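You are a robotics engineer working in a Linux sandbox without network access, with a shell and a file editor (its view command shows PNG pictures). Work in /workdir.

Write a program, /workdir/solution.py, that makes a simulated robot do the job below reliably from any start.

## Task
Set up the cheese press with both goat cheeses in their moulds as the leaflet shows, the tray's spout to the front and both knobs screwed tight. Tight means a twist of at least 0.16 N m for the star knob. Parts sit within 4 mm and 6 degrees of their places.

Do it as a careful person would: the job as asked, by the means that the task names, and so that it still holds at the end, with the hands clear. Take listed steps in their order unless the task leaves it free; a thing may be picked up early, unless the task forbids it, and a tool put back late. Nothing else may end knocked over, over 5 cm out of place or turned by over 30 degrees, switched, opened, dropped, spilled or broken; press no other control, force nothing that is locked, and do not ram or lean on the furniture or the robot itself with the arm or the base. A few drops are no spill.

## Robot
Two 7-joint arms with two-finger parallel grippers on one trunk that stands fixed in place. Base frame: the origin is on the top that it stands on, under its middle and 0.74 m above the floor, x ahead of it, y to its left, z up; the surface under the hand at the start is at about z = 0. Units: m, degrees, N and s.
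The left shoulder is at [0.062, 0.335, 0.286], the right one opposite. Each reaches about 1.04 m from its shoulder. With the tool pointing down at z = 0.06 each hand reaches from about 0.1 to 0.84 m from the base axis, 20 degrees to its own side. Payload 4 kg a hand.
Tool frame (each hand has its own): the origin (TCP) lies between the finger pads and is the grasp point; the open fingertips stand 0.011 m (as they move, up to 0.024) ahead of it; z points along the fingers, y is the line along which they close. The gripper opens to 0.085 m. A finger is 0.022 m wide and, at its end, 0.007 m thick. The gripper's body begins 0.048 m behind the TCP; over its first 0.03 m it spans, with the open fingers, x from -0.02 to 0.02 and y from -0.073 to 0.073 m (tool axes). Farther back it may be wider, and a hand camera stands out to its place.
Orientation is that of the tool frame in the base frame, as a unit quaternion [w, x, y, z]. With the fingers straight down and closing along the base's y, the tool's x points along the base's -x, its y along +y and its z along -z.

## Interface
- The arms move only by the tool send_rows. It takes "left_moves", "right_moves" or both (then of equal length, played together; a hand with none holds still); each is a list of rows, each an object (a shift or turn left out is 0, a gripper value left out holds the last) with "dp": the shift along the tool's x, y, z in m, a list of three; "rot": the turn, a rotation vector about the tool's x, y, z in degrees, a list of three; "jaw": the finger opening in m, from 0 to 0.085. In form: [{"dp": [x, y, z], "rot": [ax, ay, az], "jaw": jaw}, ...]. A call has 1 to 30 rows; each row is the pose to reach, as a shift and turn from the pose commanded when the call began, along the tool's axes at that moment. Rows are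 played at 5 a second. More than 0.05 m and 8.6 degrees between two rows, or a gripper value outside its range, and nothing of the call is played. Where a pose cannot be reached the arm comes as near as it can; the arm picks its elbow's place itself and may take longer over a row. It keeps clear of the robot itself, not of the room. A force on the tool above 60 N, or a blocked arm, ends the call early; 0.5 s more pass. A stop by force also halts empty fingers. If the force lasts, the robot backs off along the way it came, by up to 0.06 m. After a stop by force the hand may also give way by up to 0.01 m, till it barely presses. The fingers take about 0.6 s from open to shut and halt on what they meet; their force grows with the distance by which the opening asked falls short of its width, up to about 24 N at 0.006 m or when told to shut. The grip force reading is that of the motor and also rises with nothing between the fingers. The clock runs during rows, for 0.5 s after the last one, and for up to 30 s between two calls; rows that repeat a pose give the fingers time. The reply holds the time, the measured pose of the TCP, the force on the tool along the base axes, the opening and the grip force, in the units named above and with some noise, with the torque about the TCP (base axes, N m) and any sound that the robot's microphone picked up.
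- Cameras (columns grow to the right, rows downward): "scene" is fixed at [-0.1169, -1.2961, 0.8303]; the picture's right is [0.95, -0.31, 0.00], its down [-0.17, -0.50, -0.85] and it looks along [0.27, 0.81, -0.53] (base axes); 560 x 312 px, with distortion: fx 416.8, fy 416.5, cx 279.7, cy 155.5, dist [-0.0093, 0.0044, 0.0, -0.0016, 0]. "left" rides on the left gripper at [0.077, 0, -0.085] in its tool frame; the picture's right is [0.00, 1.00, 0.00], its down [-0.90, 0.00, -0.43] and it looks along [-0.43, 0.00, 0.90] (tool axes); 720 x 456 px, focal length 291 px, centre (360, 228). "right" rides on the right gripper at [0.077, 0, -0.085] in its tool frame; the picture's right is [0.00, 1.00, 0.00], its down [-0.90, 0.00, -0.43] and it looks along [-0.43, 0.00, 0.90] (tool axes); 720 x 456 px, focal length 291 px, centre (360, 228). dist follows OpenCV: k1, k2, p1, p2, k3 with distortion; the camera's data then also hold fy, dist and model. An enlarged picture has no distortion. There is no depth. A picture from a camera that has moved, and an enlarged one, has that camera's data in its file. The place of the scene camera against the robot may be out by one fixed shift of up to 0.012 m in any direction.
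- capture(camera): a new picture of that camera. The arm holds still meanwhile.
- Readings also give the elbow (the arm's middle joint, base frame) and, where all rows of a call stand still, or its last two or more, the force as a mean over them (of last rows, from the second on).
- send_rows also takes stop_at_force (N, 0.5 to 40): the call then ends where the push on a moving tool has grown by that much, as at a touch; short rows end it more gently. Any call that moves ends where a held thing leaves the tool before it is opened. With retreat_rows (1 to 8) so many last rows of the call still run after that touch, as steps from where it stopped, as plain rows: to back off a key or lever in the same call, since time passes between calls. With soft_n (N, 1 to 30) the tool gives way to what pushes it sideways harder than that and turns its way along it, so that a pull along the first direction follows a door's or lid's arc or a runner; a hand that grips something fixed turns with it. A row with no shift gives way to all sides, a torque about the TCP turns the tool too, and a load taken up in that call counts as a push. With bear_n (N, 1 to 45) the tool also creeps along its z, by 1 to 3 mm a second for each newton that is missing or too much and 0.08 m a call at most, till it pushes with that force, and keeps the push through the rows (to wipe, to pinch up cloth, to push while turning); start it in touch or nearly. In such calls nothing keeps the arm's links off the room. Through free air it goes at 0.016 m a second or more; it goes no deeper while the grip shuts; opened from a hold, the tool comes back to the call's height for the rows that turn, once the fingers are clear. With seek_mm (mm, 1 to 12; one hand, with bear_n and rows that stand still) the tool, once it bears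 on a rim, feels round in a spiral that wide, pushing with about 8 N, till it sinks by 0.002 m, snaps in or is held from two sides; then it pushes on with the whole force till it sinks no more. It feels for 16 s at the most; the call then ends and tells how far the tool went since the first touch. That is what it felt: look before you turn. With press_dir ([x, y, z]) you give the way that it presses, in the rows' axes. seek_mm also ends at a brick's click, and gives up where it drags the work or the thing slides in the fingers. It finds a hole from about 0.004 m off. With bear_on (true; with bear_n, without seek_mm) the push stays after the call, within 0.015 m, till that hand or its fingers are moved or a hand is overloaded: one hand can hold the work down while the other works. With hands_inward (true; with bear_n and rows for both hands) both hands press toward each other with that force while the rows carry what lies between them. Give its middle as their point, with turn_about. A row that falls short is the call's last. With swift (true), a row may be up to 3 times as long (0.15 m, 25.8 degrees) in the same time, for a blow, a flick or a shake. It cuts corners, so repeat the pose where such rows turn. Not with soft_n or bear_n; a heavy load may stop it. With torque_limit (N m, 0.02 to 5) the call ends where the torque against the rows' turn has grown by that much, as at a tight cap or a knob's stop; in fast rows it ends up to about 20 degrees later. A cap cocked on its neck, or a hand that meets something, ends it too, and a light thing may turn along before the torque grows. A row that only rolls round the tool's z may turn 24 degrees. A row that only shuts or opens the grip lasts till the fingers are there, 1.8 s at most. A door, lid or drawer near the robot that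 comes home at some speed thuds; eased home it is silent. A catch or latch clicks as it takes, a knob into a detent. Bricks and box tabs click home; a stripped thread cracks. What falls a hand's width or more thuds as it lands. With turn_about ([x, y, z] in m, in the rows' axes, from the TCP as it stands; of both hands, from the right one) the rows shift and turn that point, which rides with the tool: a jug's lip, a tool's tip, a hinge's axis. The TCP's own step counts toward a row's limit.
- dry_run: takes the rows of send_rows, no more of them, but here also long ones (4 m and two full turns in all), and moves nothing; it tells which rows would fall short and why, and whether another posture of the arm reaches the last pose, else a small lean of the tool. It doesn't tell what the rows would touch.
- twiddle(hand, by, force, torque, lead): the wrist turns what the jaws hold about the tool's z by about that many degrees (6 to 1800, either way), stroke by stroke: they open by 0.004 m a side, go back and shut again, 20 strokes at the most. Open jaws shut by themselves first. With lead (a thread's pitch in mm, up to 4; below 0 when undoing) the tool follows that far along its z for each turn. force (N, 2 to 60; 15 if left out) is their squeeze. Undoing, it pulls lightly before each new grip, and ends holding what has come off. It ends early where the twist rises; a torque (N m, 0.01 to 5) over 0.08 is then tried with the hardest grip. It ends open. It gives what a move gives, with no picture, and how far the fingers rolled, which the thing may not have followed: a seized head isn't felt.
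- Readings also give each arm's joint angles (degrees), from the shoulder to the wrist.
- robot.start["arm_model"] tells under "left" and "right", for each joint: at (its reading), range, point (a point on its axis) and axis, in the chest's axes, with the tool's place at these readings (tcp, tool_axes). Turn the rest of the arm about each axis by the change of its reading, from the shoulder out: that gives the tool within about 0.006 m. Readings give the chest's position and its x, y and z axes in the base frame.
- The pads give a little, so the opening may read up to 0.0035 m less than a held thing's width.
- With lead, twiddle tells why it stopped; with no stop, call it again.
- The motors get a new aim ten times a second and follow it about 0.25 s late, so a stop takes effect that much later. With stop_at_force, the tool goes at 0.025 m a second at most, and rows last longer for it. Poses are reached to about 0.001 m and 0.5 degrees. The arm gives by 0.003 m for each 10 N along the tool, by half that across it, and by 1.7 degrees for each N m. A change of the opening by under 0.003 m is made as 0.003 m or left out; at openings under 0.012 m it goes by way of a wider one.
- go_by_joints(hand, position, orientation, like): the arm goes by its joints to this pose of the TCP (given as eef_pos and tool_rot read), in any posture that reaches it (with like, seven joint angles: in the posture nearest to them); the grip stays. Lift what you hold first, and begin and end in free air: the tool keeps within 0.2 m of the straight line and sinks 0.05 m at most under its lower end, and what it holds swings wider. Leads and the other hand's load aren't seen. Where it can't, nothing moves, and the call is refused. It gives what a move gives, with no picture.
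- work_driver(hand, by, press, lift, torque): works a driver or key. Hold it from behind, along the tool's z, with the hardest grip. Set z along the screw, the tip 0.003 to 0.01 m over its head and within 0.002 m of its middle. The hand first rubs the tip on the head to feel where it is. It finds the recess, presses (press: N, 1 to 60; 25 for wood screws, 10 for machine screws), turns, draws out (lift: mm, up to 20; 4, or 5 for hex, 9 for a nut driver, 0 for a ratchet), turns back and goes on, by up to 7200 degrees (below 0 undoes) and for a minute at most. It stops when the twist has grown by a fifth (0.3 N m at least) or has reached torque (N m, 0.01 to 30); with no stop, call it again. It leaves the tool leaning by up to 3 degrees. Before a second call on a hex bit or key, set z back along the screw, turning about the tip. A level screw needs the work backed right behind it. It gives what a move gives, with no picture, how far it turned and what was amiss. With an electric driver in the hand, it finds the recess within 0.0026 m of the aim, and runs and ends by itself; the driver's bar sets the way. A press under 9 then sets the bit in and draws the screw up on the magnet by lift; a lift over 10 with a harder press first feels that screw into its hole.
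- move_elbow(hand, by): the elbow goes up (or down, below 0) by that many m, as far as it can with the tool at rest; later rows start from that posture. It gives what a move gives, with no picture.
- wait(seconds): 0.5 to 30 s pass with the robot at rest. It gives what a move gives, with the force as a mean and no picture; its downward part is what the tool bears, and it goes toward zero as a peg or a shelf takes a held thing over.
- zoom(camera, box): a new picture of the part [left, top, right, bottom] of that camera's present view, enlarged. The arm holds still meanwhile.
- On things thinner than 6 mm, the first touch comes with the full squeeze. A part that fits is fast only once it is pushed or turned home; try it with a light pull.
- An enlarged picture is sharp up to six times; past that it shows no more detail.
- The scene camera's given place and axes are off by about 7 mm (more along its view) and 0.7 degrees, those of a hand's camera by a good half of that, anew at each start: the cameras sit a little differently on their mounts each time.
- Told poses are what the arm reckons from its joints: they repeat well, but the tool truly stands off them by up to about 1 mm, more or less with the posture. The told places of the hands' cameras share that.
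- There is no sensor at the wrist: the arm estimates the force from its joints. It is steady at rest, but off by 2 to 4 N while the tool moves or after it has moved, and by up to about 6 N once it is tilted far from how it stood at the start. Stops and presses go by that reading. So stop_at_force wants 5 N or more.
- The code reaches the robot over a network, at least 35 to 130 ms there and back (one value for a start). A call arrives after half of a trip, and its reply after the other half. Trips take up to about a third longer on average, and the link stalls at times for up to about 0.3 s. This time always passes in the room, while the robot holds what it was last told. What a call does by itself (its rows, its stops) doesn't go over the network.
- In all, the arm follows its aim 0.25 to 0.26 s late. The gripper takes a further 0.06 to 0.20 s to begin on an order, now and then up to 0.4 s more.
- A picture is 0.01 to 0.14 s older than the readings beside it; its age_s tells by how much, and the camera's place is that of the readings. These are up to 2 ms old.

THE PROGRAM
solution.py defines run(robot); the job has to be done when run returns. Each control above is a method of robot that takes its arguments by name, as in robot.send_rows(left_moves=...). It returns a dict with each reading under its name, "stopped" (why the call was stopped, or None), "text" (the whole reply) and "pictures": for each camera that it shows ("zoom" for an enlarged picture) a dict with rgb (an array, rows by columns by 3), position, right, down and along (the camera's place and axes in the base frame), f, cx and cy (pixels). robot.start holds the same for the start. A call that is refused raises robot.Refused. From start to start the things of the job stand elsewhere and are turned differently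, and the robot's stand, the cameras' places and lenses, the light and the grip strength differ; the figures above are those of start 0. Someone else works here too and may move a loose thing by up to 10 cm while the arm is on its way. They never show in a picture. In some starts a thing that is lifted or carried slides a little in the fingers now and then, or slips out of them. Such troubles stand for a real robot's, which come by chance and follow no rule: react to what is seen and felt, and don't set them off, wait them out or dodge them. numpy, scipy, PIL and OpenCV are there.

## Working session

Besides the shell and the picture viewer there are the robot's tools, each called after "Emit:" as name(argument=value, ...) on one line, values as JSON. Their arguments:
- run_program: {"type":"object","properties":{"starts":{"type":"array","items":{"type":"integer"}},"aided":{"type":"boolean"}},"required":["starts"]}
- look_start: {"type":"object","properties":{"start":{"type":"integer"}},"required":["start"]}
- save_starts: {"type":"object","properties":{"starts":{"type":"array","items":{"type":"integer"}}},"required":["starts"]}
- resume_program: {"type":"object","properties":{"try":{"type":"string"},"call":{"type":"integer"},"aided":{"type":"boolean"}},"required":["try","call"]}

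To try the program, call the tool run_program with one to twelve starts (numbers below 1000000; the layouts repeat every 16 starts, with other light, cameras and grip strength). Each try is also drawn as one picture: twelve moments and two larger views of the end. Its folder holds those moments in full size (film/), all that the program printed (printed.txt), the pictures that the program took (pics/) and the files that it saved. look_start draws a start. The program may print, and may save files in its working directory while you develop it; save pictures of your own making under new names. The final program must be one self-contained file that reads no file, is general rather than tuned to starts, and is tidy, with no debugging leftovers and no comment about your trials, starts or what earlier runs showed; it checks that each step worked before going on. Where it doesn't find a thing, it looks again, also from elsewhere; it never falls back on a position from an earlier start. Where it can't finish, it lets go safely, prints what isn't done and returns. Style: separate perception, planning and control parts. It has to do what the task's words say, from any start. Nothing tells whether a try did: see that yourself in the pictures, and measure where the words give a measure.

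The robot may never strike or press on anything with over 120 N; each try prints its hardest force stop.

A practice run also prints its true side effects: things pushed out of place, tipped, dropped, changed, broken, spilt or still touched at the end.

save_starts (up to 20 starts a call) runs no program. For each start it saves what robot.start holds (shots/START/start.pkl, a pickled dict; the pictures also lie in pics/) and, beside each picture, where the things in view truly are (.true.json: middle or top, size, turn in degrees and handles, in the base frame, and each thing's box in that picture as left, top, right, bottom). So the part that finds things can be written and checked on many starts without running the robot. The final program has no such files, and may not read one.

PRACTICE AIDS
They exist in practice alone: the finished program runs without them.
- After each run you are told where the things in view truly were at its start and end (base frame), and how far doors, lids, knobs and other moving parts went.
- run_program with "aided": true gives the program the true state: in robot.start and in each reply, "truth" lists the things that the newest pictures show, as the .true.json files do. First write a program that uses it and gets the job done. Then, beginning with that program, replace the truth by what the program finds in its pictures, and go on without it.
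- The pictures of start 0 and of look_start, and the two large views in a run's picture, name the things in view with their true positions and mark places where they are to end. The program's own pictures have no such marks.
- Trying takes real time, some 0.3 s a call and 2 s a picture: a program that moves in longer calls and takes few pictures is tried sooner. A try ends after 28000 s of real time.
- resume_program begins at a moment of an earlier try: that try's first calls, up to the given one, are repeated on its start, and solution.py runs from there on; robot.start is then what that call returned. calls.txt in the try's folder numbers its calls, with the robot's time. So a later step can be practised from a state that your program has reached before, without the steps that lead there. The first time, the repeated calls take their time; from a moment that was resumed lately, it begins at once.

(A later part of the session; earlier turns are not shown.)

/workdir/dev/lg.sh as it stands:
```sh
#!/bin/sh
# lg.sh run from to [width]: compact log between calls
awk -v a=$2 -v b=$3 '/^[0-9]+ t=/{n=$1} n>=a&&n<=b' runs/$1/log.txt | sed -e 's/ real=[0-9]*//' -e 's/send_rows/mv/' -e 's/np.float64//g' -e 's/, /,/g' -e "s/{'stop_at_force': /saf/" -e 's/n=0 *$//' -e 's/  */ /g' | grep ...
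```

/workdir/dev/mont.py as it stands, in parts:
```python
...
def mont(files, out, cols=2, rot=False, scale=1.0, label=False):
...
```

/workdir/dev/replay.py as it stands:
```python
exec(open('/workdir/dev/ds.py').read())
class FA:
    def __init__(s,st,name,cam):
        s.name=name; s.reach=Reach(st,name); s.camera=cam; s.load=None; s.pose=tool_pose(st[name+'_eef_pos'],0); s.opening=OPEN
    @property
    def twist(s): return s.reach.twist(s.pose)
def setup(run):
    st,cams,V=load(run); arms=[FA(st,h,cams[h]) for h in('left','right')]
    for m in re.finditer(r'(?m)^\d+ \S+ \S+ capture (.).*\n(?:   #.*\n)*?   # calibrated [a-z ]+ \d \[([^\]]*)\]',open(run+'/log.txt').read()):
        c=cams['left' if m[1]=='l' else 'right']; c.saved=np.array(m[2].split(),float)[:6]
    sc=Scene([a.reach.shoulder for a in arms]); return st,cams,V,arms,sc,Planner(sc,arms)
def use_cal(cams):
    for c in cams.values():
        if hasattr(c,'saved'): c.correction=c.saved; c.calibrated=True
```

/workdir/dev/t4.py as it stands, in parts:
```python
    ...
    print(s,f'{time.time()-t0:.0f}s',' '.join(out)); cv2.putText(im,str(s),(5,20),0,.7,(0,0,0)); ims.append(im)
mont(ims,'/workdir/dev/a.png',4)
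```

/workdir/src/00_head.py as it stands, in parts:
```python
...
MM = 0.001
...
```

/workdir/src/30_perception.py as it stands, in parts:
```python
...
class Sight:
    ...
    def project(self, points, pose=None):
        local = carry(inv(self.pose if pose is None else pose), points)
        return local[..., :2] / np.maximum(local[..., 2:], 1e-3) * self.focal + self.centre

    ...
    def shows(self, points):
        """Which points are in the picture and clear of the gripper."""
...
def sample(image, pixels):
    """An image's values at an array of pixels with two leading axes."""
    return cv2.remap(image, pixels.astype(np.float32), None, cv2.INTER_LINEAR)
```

Emit:
run_program(starts=[1,2,3,4,5,6,8,9,11,12,14,15])

```text
start 1: the program ran to its end; ended at 862 s after 411 calls; force stops 0; side effects: none; picture: runs/020_start1/film.png
truly, at the start (base frame, m): press base middle [0.361, 0.196, 0.076], turned -132.0 degrees; whey tray middle [0.586, 0.309, 0.009], turned 107.0 degrees; drain plate middle [0.456, 0.509, 0.014], turned -58.0 degrees; cheese mould middle [0.642, 0.538, 0.028], turned -128.0 degrees; fresh goat cheese middle [0.195, -0.101, 0.027], turned -70.0 degrees; wooden follower middle [0.083, 0.049, 0.022], turned -18.0 degrees; cheese mould middle [0.772, 0.365, 0.028], turned -124.0 degrees; fresh goat cheese middle [0.247, -0.181, 0.027], turned -136.0 degrees; wooden follower middle [0.509, 0.039, 0.022], turned 178.0 degrees; press beam middle [0.253, 0.34, 0.009], turned -171.0 degrees; star knob middle [0.251, 0.01, 0.009], turned 140.0 degrees; star knob middle [0.165, 0.012, 0.009], turned 60.0 degrees; small cheese board middle [0.215, -0.149, 0.005], turned -136.0 degrees
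truly, at the end (base frame, m): press base middle [0.361, 0.196, 0.076], turned -132.0 degrees; whey tray middle [0.348, 0.207, 0.04], turned -132.0 degrees; drain plate middle [0.361, 0.196, 0.049], turned -132.0 degrees; cheese mould middle [0.384, 0.222, 0.069], turned -142.0 degrees; wooden follower middle [0.338, 0.171, 0.097], turned -15.0 degrees; cheese mould middle [0.338, 0.17, 0.069], turned 135.0 degrees; wooden follower middle [0.385, 0.222, 0.097], turned -149.0 degrees; press beam middle [0.361, 0.196, 0.128], turned -132.0 degrees; star knob middle [0.304, 0.133, 0.147], turned -114.0 degrees; star knob middle [0.418, 0.259, 0.147], turned -172.0 degrees; small cheese board middle [0.215, -0.149, 0.005], turned -136.0 degrees
The press is set up and both knobs are tight.
setbacks: []

start 2: the program ran to its end; ended at 938 s after 403 calls; force stops 0; side effects: none; picture: runs/020_start2/film.png
truly, at the start (base frame, m): press base middle [0.296, -0.069, 0.076], turned -164.0 degrees; whey tray middle [0.423, 0.158, 0.009], turned -76.0 degrees; drain plate middle [0.21, 0.15, 0.014], turned 155.0 degrees; cheese mould middle [0.287, 0.321, 0.028], turned -85.0 degrees; fresh goat cheese middle [0.213, -0.513, 0.027], turned -95.0 degrees; wooden follower middle [0.482, -0.014, 0.022], turned -66.0 degrees; cheese mould middle [0.443, 0.321, 0.028], turned -57.0 degrees; fresh goat cheese middle [0.285, -0.498, 0.027], turned -95.0 degrees; wooden follower middle [0.496, -0.141, 0.022], turned -171.0 degrees; press beam middle [0.175, -0.286, 0.009], turned 69.0 degrees; star knob middle [0.406, -0.296, 0.009], turned -109.0 degrees; star knob middle [0.277, -0.242, 0.009], turned -120.0 degrees; leaflet middle [0.653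, 0.132, 0.133], turned -94.0 degrees
truly, at the end (base frame, m): press base middle [0.296, -0.069, 0.076], turned -164.0 degrees; whey tray middle [0.292, -0.053, 0.04], turned -164.0 degrees; drain plate middle [0.296, -0.068, 0.049], turned -164.0 degrees; cheese mould middle [0.263, -0.077, 0.069], turned -115.0 degrees; wooden follower middle [0.33, -0.058, 0.097], turned -51.0 degrees; cheese mould middle [0.33, -0.058, 0.069], turned -87.0 degrees; wooden follower middle [0.263, -0.076, 0.097], turned -155.0 degrees; press beam middle [0.296, -0.069, 0.128], turned 15.0 degrees; star knob middle [0.377, -0.046, 0.147], turned -98.0 degrees; star knob middle [0.214, -0.092, 0.147], turned -23.0 degrees; leaflet middle [0.653, 0.132, 0.133], turned -94.0 degrees; small cheese board middle [0.258, -0.517, 0.005], turned -95.0 degrees
The press is set up and both knobs are tight.
setbacks: []

start 3: the program ran to its end; ended at 829 s after 391 calls; force stops 0; side effects: none; picture: runs/020_start3/film.png
truly, at the start (base frame, m): press base middle [0.409, -0.125, 0.076], turned -93.0 degrees; whey tray middle [0.448, 0.111, 0.009], turned -83.0 degrees; drain plate middle [0.189, -0.046, 0.014], turned -22.0 degrees; cheese mould middle [0.312, 0.103, 0.028], turned -124.0 degrees; fresh goat cheese middle [0.274, -0.543, 0.027], turned -98.0 degrees; wooden follower middle [0.537, -0.122, 0.022], turned 63.0 degrees; cheese mould middle [0.319, 0.212, 0.028], turned -97.0 degrees; fresh goat cheese middle [0.363, -0.555, 0.027], turned -98.0 degrees; wooden follower middle [0.602, -0.361, 0.022], turned 134.0 degrees; press beam middle [0.224, -0.257, 0.009], turned 110.0 degrees; star knob middle [0.453, -0.297, 0.009], turned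 -59.0 degrees; star knob middle [0.465, -0.43, 0.009], turned -125.0 degrees; leaflet middle [0.684, 0.16, 0.133], turned -81.0 degrees; small cheese board middle [0.318, -0.549, 0.005], turned -98.0 degrees
truly, at the end (base frame, m): press base middle [0.409, -0.125, 0.076], turned -93.0 degrees; whey tray middle [0.393, -0.125, 0.04], turned -93.0 degrees; drain plate middle [0.41, -0.125, 0.049], turned -93.0 degrees; cheese mould middle [0.411, -0.09, 0.069], turned -128.0 degrees; wooden follower middle [0.412, -0.089, 0.097], turned 90.0 degrees; cheese mould middle [0.408, -0.16, 0.069], turned -129.0 degrees; wooden follower middle [0.408, -0.16, 0.097], turned 171.0 degrees; press beam middle [0.409, -0.124, 0.128], turned 87.0 degrees; star knob middle [0.413, -0.04, 0.147], turned 75.0 degrees; star knob middle [0.404, -0.21, 0.147], turned -28.0 degrees; leaflet middle [0.684, 0.16, 0.133], turned -81.0 degrees; small cheese board middle [0.318, -0.549, 0.005], turned -98.0 degrees
The press is set up and both knobs are tight.
setbacks: ['274:knob is no longer there']

start 4: the program ran to its end; ended at 884 s after 521 calls; force stops 0; side effects: none; picture: runs/020_start4/film.png
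truly, at the start (base frame, m): press base middle [0.502, -0.291, 0.076], turned 177.0 degrees; whey tray middle [0.444, 0.082, 0.009], turned -78.0 degrees; cheese mould middle [0.231, 0.261, 0.028], turned -150.0 degrees; fresh goat cheese middle [0.291, -0.489, 0.027], turned -149.0 degrees; wooden follower middle [0.442, -0.575, 0.022], turned 0.0 degrees; cheese mould middle [0.441, 0.255, 0.028], turned 75.0 degrees; fresh goat cheese middle [0.395, -0.485, 0.027], turned -90.0 degrees; wooden follower middle [0.414, -0.051, 0.022], turned 95.0 degrees; press beam middle [0.245, -0.108, 0.009], turned 103.0 degrees; star knob middle [0.413, -0.176, 0.009], turned -92.0 degrees; star knob middle [0.155, -0.321, 0.009], turned 62.0 degrees; leaflet middle [0.632, 0.174, 0.133], turned -90.0 degrees; small cheese board middle [0.35, -0.485, 0.005], turned -90.0 degrees
truly, at the end (base frame, m): press base middle [0.502, -0.291, 0.076], turned 177.0 degrees; whey tray middle [0.503, -0.274, 0.04], turned 177.0 degrees; drain plate middle [0.502, -0.291, 0.049], turned -3.0 degrees; cheese mould middle [0.468, -0.289, 0.069], turned 102.0 degrees; wooden follower middle [0.537, -0.292, 0.097], turned 28.0 degrees; cheese mould middle [0.538, -0.292, 0.069], turned 27.0 degrees; wooden follower middle [0.468, -0.289, 0.097], turned 63.0 degrees; press beam middle [0.502, -0.29, 0.128], turned -3.0 degrees; star knob middle [0.586, -0.295, 0.147], turned -152.0 degrees; star knob middle [0.417, -0.287, 0.147], turned -33.0 degrees; small cheese board middle [0.35, -0.485, 0.005], turned -90.0 degrees
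The press is set up and both knobs are tight.
setbacks: []

start 5: the program ran to its end; ended at 839 s after 386 calls; force stops 0; side effects: none; picture: runs/020_start5/film.png
truly, at the start (base frame, m): press base middle [0.391, -0.144, 0.076], turned 94.0 degrees; whey tray middle [0.488, 0.105, 0.009], turned -77.0 degrees; drain plate middle [0.249, 0.102, 0.014], turned 124.0 degrees; cheese mould middle [0.26, 0.242, 0.028], turned -86.0 degrees; fresh goat cheese middle [0.366, -0.619, 0.027], turned -36.0 degrees; wooden follower middle [0.603, -0.426, 0.022], turned 20.0 degrees; cheese mould middle [0.467, 0.252, 0.028], turned -68.0 degrees; fresh goat cheese middle [0.444, -0.557, 0.027], turned -58.0 degrees; wooden follower middle [0.411, -0.319, 0.022], turned 165.0 degrees; press beam middle [0.163, -0.151, 0.009], turned 107.0 degrees; star knob middle [0.258, -0.272, 0.009], turned -145.0 degrees; star knob middle [0.422, -0.45, 0.009], turned -29.0 degrees; leaflet middle [0.684, 0.118, 0.133], turned -92.0 degrees
truly, at the end (base frame, m): press base middle [0.391, -0.144, 0.076], turned 93.0 degrees; whey tray middle [0.408, -0.142, 0.04], turned 94.0 degrees; drain plate middle [0.392, -0.144, 0.049], turned 94.0 degrees; cheese mould middle [0.39, -0.108, 0.069], turned -98.0 degrees; wooden follower middle [0.39, -0.108, 0.097], turned 99.0 degrees; cheese mould middle [0.394, -0.178, 0.069], turned -126.0 degrees; wooden follower middle [0.395, -0.178, 0.097], turned -162.0 degrees; press beam middle [0.391, -0.143, 0.128], turned 93.0 degrees; star knob middle [0.396, -0.229, 0.147], turned -159.0 degrees; star knob middle [0.386, -0.059, 0.147], turned 82.0 degrees
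The press is set up and both knobs are tight.
setbacks: []

start 6: the program ran to its end; ended at 759 s after 373 calls; force stops 0; side effects: none; picture: runs/020_start6/film.png
truly, at the start (base frame, m): press base middle [0.392, 0.122, 0.076], turned -133.0 degrees; whey tray middle [0.567, 0.244, 0.009], turned -139.0 degrees; drain plate middle [0.475, 0.417, 0.014], turned -39.0 degrees; cheese mould middle [0.624, 0.472, 0.028], turned -130.0 degrees; wooden follower middle [0.268, -0.196, 0.022], turned -139.0 degrees; cheese mould middle [0.692, 0.378, 0.028], turned 179.0 degrees; fresh goat cheese middle [0.121, -0.169, 0.027], turned -142.0 degrees; wooden follower middle [0.527, 0.08, 0.022], turned 46.0 degrees; press beam middle [0.322, 0.287, 0.009], turned -161.0 degrees; star knob middle [0.204, 0.042, 0.009], turned -137.0 degrees; star knob middle [0.212, -0.104, 0.009], turned -164.0 degrees
truly, at the end (base frame, m): press base middle [0.392, 0.122, 0.076], turned -133.0 degrees; whey tray middle [0.381, 0.133, 0.04], turned -133.0 degrees; drain plate middle [0.394, 0.122, 0.049], turned -134.0 degrees; cheese mould middle [0.418, 0.147, 0.069], turned -144.0 degrees; wooden follower middle [0.368, 0.096, 0.097], turned -63.0 degrees; cheese mould middle [0.369, 0.096, 0.069], turned 75.0 degrees; wooden follower middle [0.419, 0.147, 0.097], turned 62.0 degrees; press beam middle [0.392, 0.122, 0.128], turned -134.0 degrees; star knob middle [0.451, 0.184, 0.147], turned -69.0 degrees; star knob middle [0.334, 0.06, 0.147], turned -172.0 degrees; leaflet middle [0.814, 0.123, 0.133], turned -143.0 degrees
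The press is set up and both knobs are tight.
setbacks: []

start 8: the program ran to its end; ended at 860 s after 419 calls; force stops 0; side effects: none; picture: runs/020_start8/film.png
truly, at the start (base frame, m): press base middle [0.386, 0.076, 0.076], turned -44.0 degrees; whey tray middle [0.579, 0.178, 0.009], turned -135.0 degrees; drain plate middle [0.426, 0.28, 0.014], turned -50.0 degrees; cheese mould middle [0.602, 0.447, 0.028], turned -126.0 degrees; fresh goat cheese middle [0.159, -0.198, 0.027], turned -121.0 degrees; wooden follower middle [0.444, -0.113, 0.022], turned -156.0 degrees; cheese mould middle [0.558, 0.307, 0.028], turned 51.0 degrees; fresh goat cheese middle [0.236, -0.244, 0.027], turned -121.0 degrees; wooden follower middle [-0.02, -0.152, 0.022], turned -153.0 degrees; press beam middle [0.167, 0.273, 0.009], turned 63.0 degrees; star knob middle [0.257, -0.054, 0.009], turned 111.0 degrees; star knob middle [0.213, 0.0, 0.009], turned 7.0 degrees; leaflet middle [0.736, 0.063, 0.133], turned -141.0 degrees; small cheese board middle [0.197, -0.221, 0.005], turned -121.0 degrees
truly, at the end (base frame, m): press base middle [0.386, 0.076, 0.076], turned -44.0 degrees; whey tray middle [0.375, 0.064, 0.04], turned -44.0 degrees; drain plate middle [0.387, 0.076, 0.049], turned -44.0 degrees; cheese mould middle [0.363, 0.1, 0.069], turned -155.0 degrees; wooden follower middle [0.413, 0.051, 0.097], turned -155.0 degrees; cheese mould middle [0.412, 0.052, 0.069], turned -12.0 degrees; wooden follower middle [0.363, 0.1, 0.097], turned -97.0 degrees; press beam middle [0.386, 0.076, 0.128], turned 136.0 degrees; star knob middle [0.447, 0.017, 0.147], turned -30.0 degrees; star knob middle [0.325, 0.136, 0.147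], turned 34.0 degrees
The press is set up and both knobs are tight.
setbacks: ['139:t tool; commanded pose is now measured one', '180:t tool; commanded pose is now measured one']

start 9: the program ran to its end; ended at 804 s after 385 calls; force stops 0; side effects: none; picture: runs/020_start9/film.png
truly, at the start (base frame, m): press base middle [0.386, -0.122, 0.076], turned -89.0 degrees; whey tray middle [0.482, 0.102, 0.009], turned 99.0 degrees; drain plate middle [0.192, -0.001, 0.014], turned 148.0 degrees; cheese mould middle [0.329, 0.183, 0.028], turned -60.0 degrees; fresh goat cheese middle [0.292, -0.544, 0.027], turned -97.0 degrees; wooden follower middle [0.528, -0.261, 0.022], turned -72.0 degrees; cheese mould middle [0.484, 0.251, 0.028], turned -119.0 degrees; fresh goat cheese middle [0.381, -0.555, 0.027], turned -97.0 degrees; wooden follower middle [0.18, -0.268, 0.022], turned -177.0 degrees; press beam middle [0.262, -0.219, 0.009], turned 91.0 degrees; star knob middle [0.391, -0.312, 0.009], turned -121.0 degrees; star knob middle [0.416, -0.396, 0.009], turned -162.0 degrees; leaflet middle [0.668, 0.14, 0.133], turned -90.0 degrees
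truly, at the end (base frame, m): press base middle [0.386, -0.122, 0.076], turned -89.0 degrees; whey tray middle [0.37, -0.123, 0.04], turned -89.0 degrees; drain plate middle [0.388, -0.122, 0.049], turned -89.0 degrees; cheese mould middle [0.388, -0.087, 0.069], turned -73.0 degrees; wooden follower middle [0.389, -0.157, 0.097], turned -41.0 degrees; cheese mould middle [0.388, -0.157, 0.069], turned 165.0 degrees; wooden follower middle [0.388, -0.088, 0.097], turned 140.0 degrees; press beam middle [0.386, -0.122, 0.128], turned 91.0 degrees; star knob middle [0.387, -0.207, 0.147], turned -56.0 degrees; star knob middle [0.385, -0.037, 0.147], turned -58.0 degrees; leaflet middle [0.668, 0.14, 0.133], turned -90.0 degrees
The press is set up and both knobs are tight.
setbacks: []

start 11: the program ran to its end; ended at 821 s after 402 calls; force stops 0; side effects: none; picture: runs/020_start11/film.png
truly, at the start (base frame, m): press base middle [0.484, 0.143, 0.076], turned -19.0 degrees; whey tray middle [0.667, 0.264, 0.009], turned -49.0 degrees; drain plate middle [0.342, 0.37, 0.014], turned 170.0 degrees; cheese mould middle [0.621, 0.536, 0.028], turned -133.0 degrees; fresh goat cheese middle [0.079, -0.072, 0.027], turned 16.0 degrees; wooden follower middle [0.442, -0.199, 0.022], turned -21.0 degrees; cheese mould middle [0.695, 0.437, 0.028], turned -172.0 degrees; fresh goat cheese middle [0.173, -0.14, 0.027], turned 58.0 degrees; wooden follower middle [0.351, -0.06, 0.022], turned -63.0 degrees; press beam middle [0.183, 0.208, 0.009], turned -9.0 degrees; star knob middle [0.361, 0.055, 0.009], turned 179.0 degrees; star knob middle [0.25, -0.088, 0.009], turned -138.0 degrees; small cheese board middle [0.118, -0.124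, 0.005], turned -125.0 degrees
truly, at the end (base frame, m): press base middle [0.484, 0.143, 0.076], turned -19.0 degrees; whey tray middle [0.479, 0.126, 0.04], turned -19.0 degrees; drain plate middle [0.484, 0.142, 0.049], turned -19.0 degrees; cheese mould middle [0.452, 0.153, 0.069], turned -135.0 degrees; wooden follower middle [0.453, 0.153, 0.097], turned 20.0 degrees; cheese mould middle [0.518, 0.13, 0.069], turned -176.0 degrees; wooden follower middle [0.519, 0.13, 0.097], turned -21.0 degrees; press beam middle [0.484, 0.143, 0.128], turned -19.0 degrees; star knob middle [0.564, 0.115, 0.147], turned -153.0 degrees; star knob middle [0.403, 0.17, 0.147], turned 164.0 degrees
The press is set up and both knobs are tight.
setbacks: ['53:tray has shifted too far in fingers', '295:knob is no longer there']

start 12: the program ran to its end; ended at 437 s after 258 calls; force stops 0; side effects: none; picture: runs/020_start12/film.png
truly, at the start (base frame, m): press base middle [0.385, -0.168, 0.076], turned -117.0 degrees; whey tray middle [0.391, 0.068, 0.009], turned -87.0 degrees; drain plate middle [0.206, 0.154, 0.014], turned -67.0 degrees; cheese mould middle [0.337, 0.241, 0.028], turned 17.0 degrees; fresh goat cheese middle [0.443, -0.553, 0.027], turned -90.0 degrees; wooden follower middle [0.583, -0.095, 0.022], turned -23.0 degrees; cheese mould middle [0.434, 0.204, 0.028], turned -124.0 degrees; fresh goat cheese middle [0.533, -0.553, 0.027], turned -90.0 degrees; wooden follower middle [0.665, -0.367, 0.022], turned -79.0 degrees; press beam middle [0.164, -0.245, 0.009], turned -96.0 degrees; star knob middle [0.362, -0.34, 0.009], turned -49.0 degrees; star knob middle [0.458, -0.431, 0.009], turned -105.0 degrees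; leaflet middle [0.69, 0.186, 0.133], turned -97.0 degrees
truly, at the end (base frame, m): press base middle [0.385, -0.168, 0.076], turned -117.0 degrees; whey tray middle [0.37, -0.161, 0.04], turned -117.0 degrees; drain plate middle [0.385, -0.168, 0.049], turned -117.0 degrees; cheese mould middle [0.374, 0.352, 0.029], turned 97.0 degrees; fresh goat cheese middle [0.443, -0.553, 0.027], turned -90.0 degrees; wooden follower middle [0.583, -0.095, 0.022], turned -23.0 degrees; cheese mould middle [0.369, -0.198, 0.069], turned -178.0 degrees; fresh goat cheese middle [0.533, -0.553, 0.027], turned -90.0 degrees; wooden follower middle [0.665, -0.367, 0.022], turned -79.0 degrees; press beam middle [0.164, -0.245, 0.009], turned -96.0 degrees; star knob middle [0.362, -0.34, 0.009], turned -49.0 degrees; star knob middle [0.458, -0.431, 0.009], turned -105.0 degrees
Not done (no mould was found within reach): mould not fitted, cheese not fitted, cheese not fitted, follower not fitted, follower not fitted, beam not fitted, knob not fitted, knob not fitted, knobs not tight.
setbacks: ['81:t tool; commanded pose is now measured one', '126:t tool; commanded pose is now measured one', '180:no mould was found within reach', '206:no mould was found within reach', '233:no mould was found within reach', '258:no mould was found within reach']

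start 14: the program ran to its end; ended at 918 s after 449 calls; force stops 0; side effects: none; picture: runs/020_start14/film.png
truly, at the start (base frame, m): press base middle [0.373, -0.236, 0.076], turned -88.0 degrees; whey tray middle [0.416, 0.025, 0.009], turned -102.0 degrees; drain plate middle [0.229, 0.014, 0.014], turned -34.0 degrees; cheese mould middle [0.307, 0.268, 0.028], turned -115.0 degrees; fresh goat cheese middle [0.326, -0.654, 0.027], turned -61.0 degrees; wooden follower middle [0.531, -0.276, 0.022], turned -65.0 degrees; cheese mould middle [0.41, 0.214, 0.028], turned -27.0 degrees; fresh goat cheese middle [0.413, -0.596, 0.027], turned 85.0 degrees; wooden follower middle [0.243, -0.37, 0.022], turned -19.0 degrees; press beam middle [0.106, -0.206, 0.009], turned -5.0 degrees; star knob middle [0.259, -0.286, 0.009], turned 47.0 degrees; star knob middle [0.349, -0.482, 0.009], turned -62.0 degrees; leaflet middle [0.628, 0.155, 0.133], turned -94.0 degrees
truly, at the end (base frame, m): press base middle [0.372, -0.236, 0.076], turned -88.0 degrees; whey tray middle [0.357, -0.236, 0.04], turned -88.0 degrees; drain plate middle [0.373, -0.236, 0.049], turned 93.0 degrees; cheese mould middle [0.375, -0.27, 0.069], turned 113.0 degrees; wooden follower middle [0.372, -0.201, 0.097], turned -32.0 degrees; cheese mould middle [0.372, -0.201, 0.069], turned -55.0 degrees; wooden follower middle [0.375, -0.27, 0.097], turned 43.0 degrees; press beam middle [0.372, -0.236, 0.128], turned -88.0 degrees; star knob middle [0.376, -0.32, 0.147], turned -24.0 degrees; star knob middle [0.369, -0.151, 0.147], turned 66.0 degrees
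The press is set up and both knobs are tight.
setbacks: []

start 15: the program ran to its end; ended at 908 s after 443 calls; force stops 0; side effects: none; picture: runs/020_start15/film.png
truly, at the start (base frame, m): press base middle [0.38, -0.135, 0.076], turned -87.0 degrees; whey tray middle [0.434, 0.105, 0.009], turned -82.0 degrees; drain plate middle [0.159, 0.068, 0.014], turned 78.0 degrees; cheese mould middle [0.239, 0.243, 0.028], turned -112.0 degrees; fresh goat cheese middle [0.399, -0.592, 0.027], turned 84.0 degrees; wooden follower middle [0.526, -0.222, 0.022], turned 107.0 degrees; cheese mould middle [0.449, 0.281, 0.028], turned -64.0 degrees; fresh goat cheese middle [0.497, -0.597, 0.027], turned 29.0 degrees; wooden follower middle [0.259, -0.409, 0.022], turned 116.0 degrees; press beam middle [0.185, -0.169, 0.009], turned -30.0 degrees; star knob middle [0.466, -0.328, 0.009], turned -105.0 degrees; star knob middle [0.411, -0.436, 0.009], turned -12.0 degrees; leaflet middle [0.665, 0.22, 0.133], turned -93.0 degrees
truly, at the end (base frame, m): press base middle [0.38, -0.135, 0.076], turned -87.0 degrees; whey tray middle [0.364, -0.136, 0.04], turned -87.0 degrees; drain plate middle [0.381, -0.135, 0.049], turned 93.0 degrees; cheese mould middle [0.38, -0.1, 0.069], turned -126.0 degrees; wooden follower middle [0.381, -0.099, 0.097], turned 140.0 degrees; cheese mould middle [0.383, -0.17, 0.069], turned -117.0 degrees; wooden follower middle [0.384, -0.169, 0.097], turned 175.0 degrees; press beam middle [0.38, -0.135, 0.128], turned -87.0 degrees; star knob middle [0.375, -0.05, 0.147], turned -9.0 degrees; star knob middle [0.384, -0.22, 0.147], turned 97.0 degrees
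The press is set up and both knobs are tight.
setbacks: ['78:t tool; commanded pose is now measured one', '92:t tool; commanded pose is now measured one', '103:drain plate is no longer there']
```

```bash
cd /workdir; for r in 020_start8 020_start12 020_start15; do echo $r; grep -B4 -A1 "left the tool; the" $r/log.txt 2>/dev/null || grep -B4 "^[0-9].*left the tool" runs/$r/log.txt | grep -v "every row" | sed -e 's/ real=[0-9]*//' -e 's/F=.* w=/w=/' -e 's/j=\[[^]]*\]//' -e 's/; the commanded.*//' | cut -c1-150; done; dev/lg.sh 020_start12 124 134 330
```

```text
020_start8
135 t=213.3 send_rows l n=2  p=[236.5, -244.2, 77.1] w=0.0707 g=0.0 
136 t=215.7 send_rows l n=9 {'stop_at_force': 8} p=[235.9, -244.4, 49.7] w=0.0707 g=0.0 
137 t=216.8 send_rows l n=2  p=[236.0, -244.5, 51.1] w=0.0707 g=0.1 
138 t=218.1 send_rows l n=2  p=[236.0, -244.5, 51.2] w=0.0497 g=7.5 
139 t=219.3 send_rows l n=3  p=[235.8, -245.3, 76.3] w=0.0481 g=0.1  stopped in row 3 (left hand): the held thing left the tool
--
177 t=271.4 send_rows l n=3  p=[234.3, -244.8, 76.4] w=0.0497 g=7.5 
178 t=271.4 capture l n=0 
   # held cheese [0.67, 0.67, 0.67] 0.94 1.0 [-1.84 -0.01  1.27] [ 0.03 -1.09  0.  ]
180 t=273.5 send_rows l n=22  p=[234.1, -245.5, 215.9] w=0.0481 g=0.0  heard: thud stopped in row 6 (left hand): the held thing left the tool
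020_start12
78 t=140.7 send_rows r n=3  p=[206.2, 153.9, 61.5] w=0.0048 g=18.0 
79 t=140.7 capture r n=0 
   # held drain plate [0.63, 0.63, 0.63] 0.81 0.9 [0.2  0.04 0.09] [-0.05  0.65  0.01]
81 t=142.9 send_rows r n=23  p=[205.6, 153.5, 206.1] w=0.0 g=16.9  heard: thud stopped in row 7 (right hand): the held thing left the tool
--
123 t=202.6 send_rows l n=3  p=[336.7, 240.9, 79.9] w=0.0573 g=15.7 
124 t=202.6 capture l n=0 
   # held mould [0.67, 0.67, 0.68] 0.93 0.91 [-0.52  0.18 -0.16] [ 0.15 -1.25  0.01]
126 t=204.3 send_rows l n=25  p=[336.8, 241.0, 157.7] w=0.0485 g=0.0  stopped in row 4 (left hand): the held thing left the tool
020_start15
75 t=140.3 send_rows l n=3  p=[159.4, 69.0, 62.2] w=0.0048 g=40.4 
76 t=140.3 capture l n=0 
   # held drain plate [0.65, 0.66, 0.66] 0.81 0.9 [ 0.16 -0.1  -0.23] [-0.12  0.23  0.2 ]
78 t=143.7 send_rows l n=21  p=[245.1, -10.4, 213.4] w=0.0 g=34.5  heard: thud stopped in row 12 (left hand): the held thing left the tool
--
88 t=156.4 send_rows l n=2  p=[208.4, 24.5, 35.9] w=0.03 g=0.1 
89 t=157.4 send_rows l n=2  p=[208.0, 23.1, 35.9] w=0.03 g=0.1 
90 t=158.4 send_rows l n=2  p=[208.5, 24.9, 36.0] w=0.03 g=0.1 
91 t=159.9 send_rows l n=2  p=[208.5, 24.9, 36.0] w=0.0048 g=40.3 
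92 t=161.3 send_rows l n=3  p=[208.9, 24.4, 61.7] w=0.0 g=34.7  stopped in row 3 (left hand): the held thing left the tool
124 t=202.6 capture l 
 # held mould [0.67,0.67,0.68] 0.93 0.91 [-0.52 0.18 -0.16] [ 0.15 -1.25 0.01]
126 t=204.3 mv l n=25 p=[336.8,241.0,157.7] F=[-0.8,2.1,-0.6] T=-0.13 w=0.0485 g=0.0 j=[-2,12,-24,126,8,43,-11] stopped in row 4 (left hand): the held thing left the tool; the commanded pose is now the measured one
 # SETBACK the left arm was stopped: stopped in row 4 (left hand): the held thing left the tool; the commanded pose is now the measured one
127 t=205.5 mv l n=2 p=[336.7,241.0,157.8] F=[-0.5,1.8,-1.2] T=-0.11 w=0.0625 g=0.1 j=[-2,12,-24,126,8,43,-11]
128 t=206.7 mv l n=3 p=[337.2,241.2,189.0] F=[-0.7,0.8,-0.7] T=0.0 w=0.0625 g=0.0 j=[-4,9,-24,123,5,50,-8]
129 t=206.7 capture l 
 # press 0.0 0.0 inf [ 384.7 -168.4 0. ] -117.16
 # scene [('leaf',685,173,-97,0.55),('pres',385,-168,-117,0.7),('moul',437,203,0,0.67),('foll',583,-94,0,0.7),('chee',445,-548,0,0.73),('chee',528,-549,0,0.69),('knob',462,-429,13,0.79),('knob',362,-341,11,0.81),('foll',670,-367,0,0.71),('beam',164,-246,84,0.86)] [-1.8 0.9]
131 t=210.4 mv l n=7 p=[436.9,201.9,188.9] F=[0.2,0.2,1.2] T=0.0 w=0.0803 g=0.0 j=[2,22,-22,105,10,55,-13]
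132 t=210.4 capture l 
 # press 0.95 0.04 0.72 [ 384.9 -167.6 -0.3] -116.91
 # scene [('leaf',685,173,-97,0.55),('pres',385,-168,-117,0.7),('foll',583,-94,0,0.7),('chee',445,-548,0,0.73),('chee',528,-549,0,0.69),('knob',462,-429,13,0.79),('knob',362,-341,11,0.81),('foll',670,-367,0,0.71),('beam',164,-246,84,0.86),('moul',437,202,0,0.66)] [-1.8 0.9]
133 t=213.8 mv l n=6 p=[436.9,202.6,87.2] F=[-1.0,0.8,0.7] T=0.19 w=0.0803 g=0.0 j=[6,32,-18,113,16,37,-18]
134 t=213.8 capture l 
 # settle mould 0.72 [437.3 201.8 0. ] -0.0 [ 0.2 -0.1]
```

View /workdir/runs/020_start12/film.png

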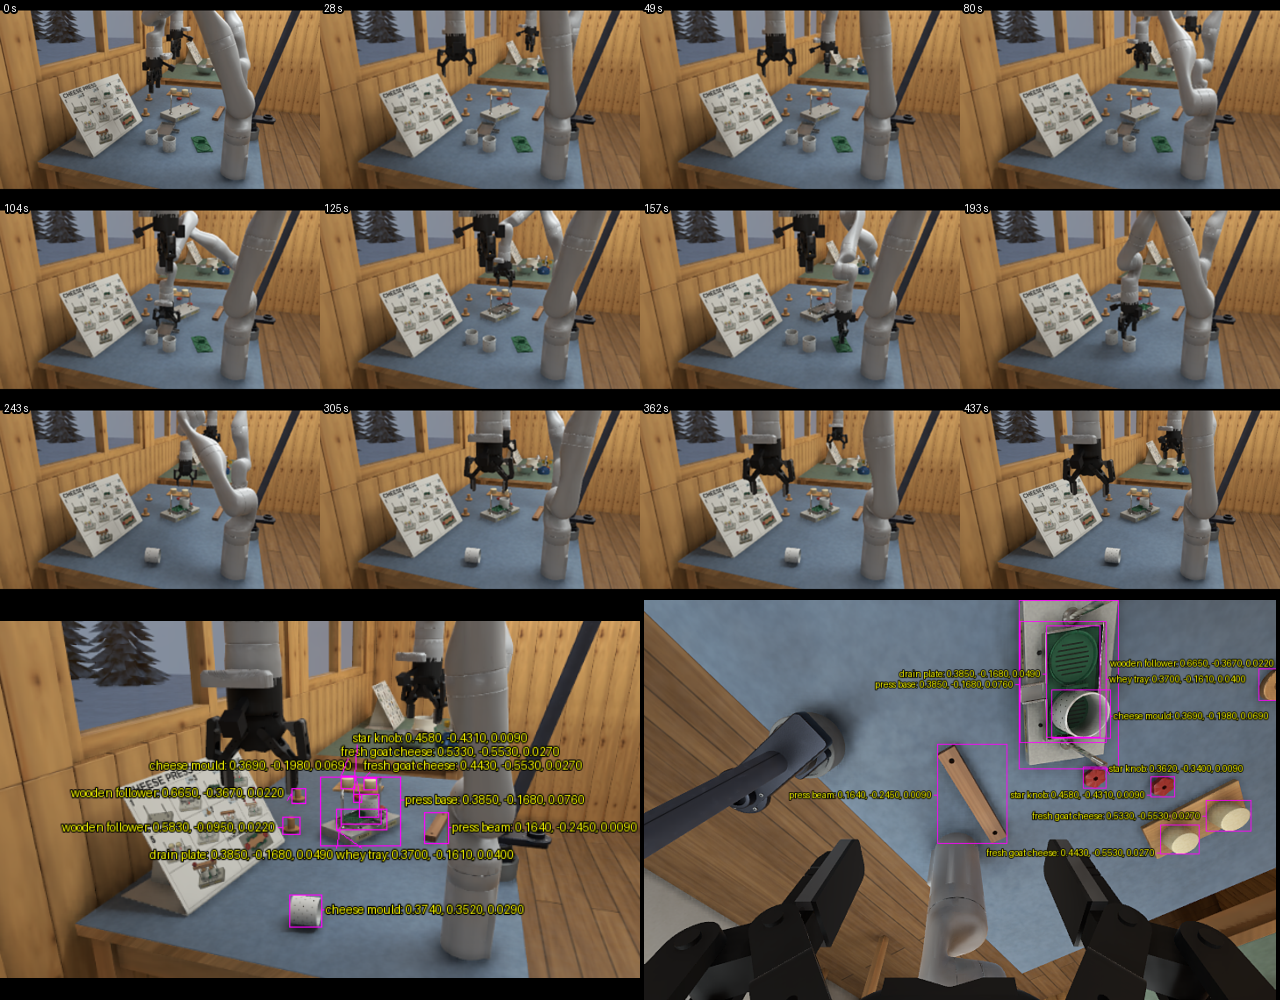

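```bash
cd /workdir; cat > /tmp/v.py <<'EOF'
exec(open('/workdir/dev/replay.py').read())
st,cams,V,arms,sc,P=setup('/workdir/runs/020_start12'); use_cal(cams)
ims=[]
def crop(v,p,w=70):
    u=v.project(np.array([p]))[0].astype(int); 
    if not v.shows(np.array([p]))[0]: return None
    w=int(v.focal*0.06/norm(p-v.eye)); im=cv2.copyMakeBorder(v.rgb[...,::-1],200,200,200,200,0)
    return cv2.resize(im[u[1]-w+200:u[1]+w+200,u[0]-w+200:u[0]+w+200],(330,330),interpolation=cv2.INTER_CUBIC)
for n,v in V.items():
    p=np.array((.374,.352,.029)) if n>126 else np.array((.337,.241,.029))
    if n in (117,118,119,120,121,124) or (n>126 and norm(p-v.eye)<.48):
        if n==124: p=p+(0,0,.025)
        im=crop(v,p)
        if im is not None: cv2.putText(im,str(n),(5,20),0,.7,(0,0,255)); ims.append(im)
print(len(ims)); mont(ims[:8],'/workdir/dev/a.png',4)
EOF
python3 /tmp/v.py
```

```text
5
```

View /workdir/dev/a.png

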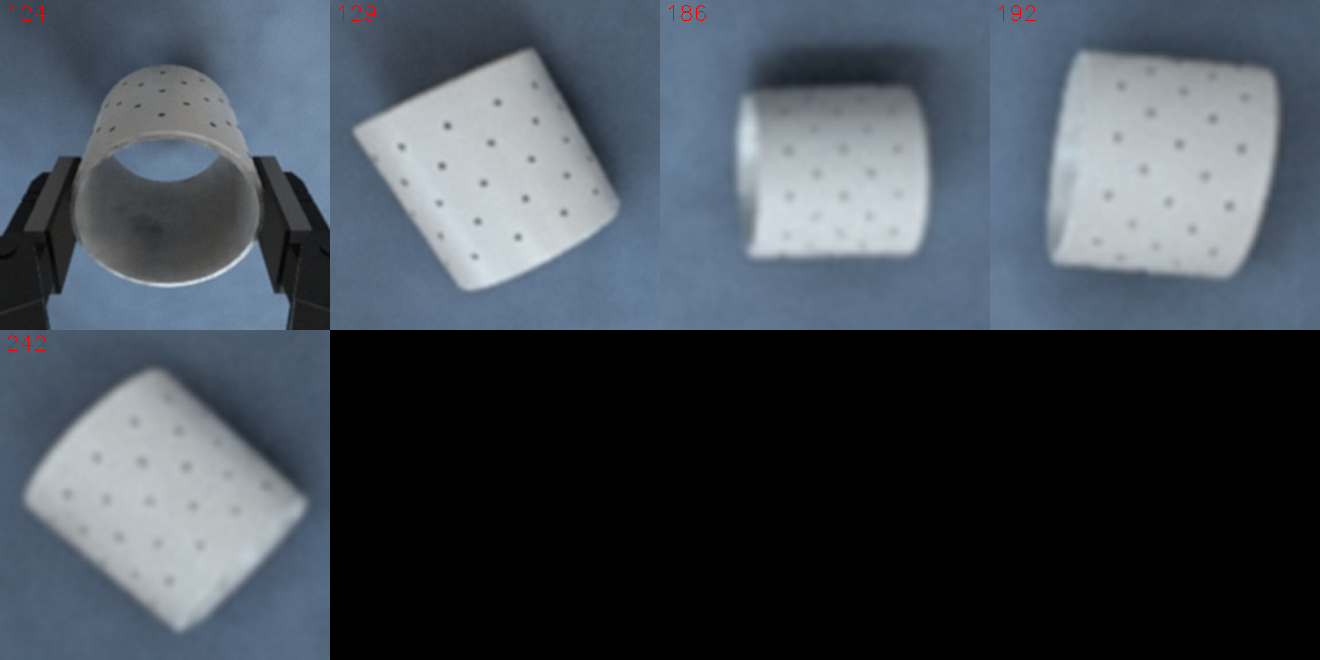

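```bash
cd /workdir; cat > /tmp/v.py <<'EOF'
exec(open('/workdir/dev/replay.py').read())
def _dbg(*a): pass
ims=[]
for run in ('020_start12','020_start5'):
    st,cams,V,arms,sc,P=setup('/workdir/runs/'+run); use_cal(cams)
    for m in re.finditer(r'(?m)^(\d+) .*capture.*\n   # settle mould \S+ \[([^\]]*)\]',open(f'/workdir/runs/{run}/log.txt').read()):
        v=V[int(m[1])]; p=np.array(m[2].split(),float)*MM
        a0=np.arctan2(*(v.eye-p)[1::-1]); A=a0+np.radians(np.arange(-60,60,1.)); Z=np.arange(60,-4,-.5)
        pts=np.array([[(28.9*np.cos(a),28.9*np.sin(a),z) for a in A] for z in Z])*MM+p
        im=sample(v.rgb[...,::-1].copy(),v.project(pts)); g=im.mean(2); d=(np.median(g,1)-g.min(1))/np.median(g,1)
        print([z for i,z in enumerate(Z[2:-2],2) if d[i]>.2 and d[i]==d[i-2:i+3].max()])
        ims.append(cv2.resize(im,None,fx=2.5,fy=2.5))
mont(ims[:5],'/workdir/dev/a.png',5)
EOF
python3 /tmp/v.py
```

```text
[np.float64(58.5), np.float64(45.0), np.float64(36.0), np.float64(26.5), np.float64(17.0), np.float64(9.0), np.float64(3.5), np.float64(0.0)]
[np.float64(45.0), np.float64(36.5), np.float64(28.0), np.float64(25.5), np.float64(18.0), np.float64(14.0), np.float64(11.5), np.float64(8.5), np.float64(2.5)]
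[np.float64(45.5), np.float64(36.5), np.float64(27.0), np.float64(19.0), np.float64(9.0), np.float64(-0.5)]
[np.float64(46.5), np.float64(37.5), np.float64(28.0), np.float64(19.0), np.float64(10.0), np.float64(1.0), np.float64(-1.5)]
```

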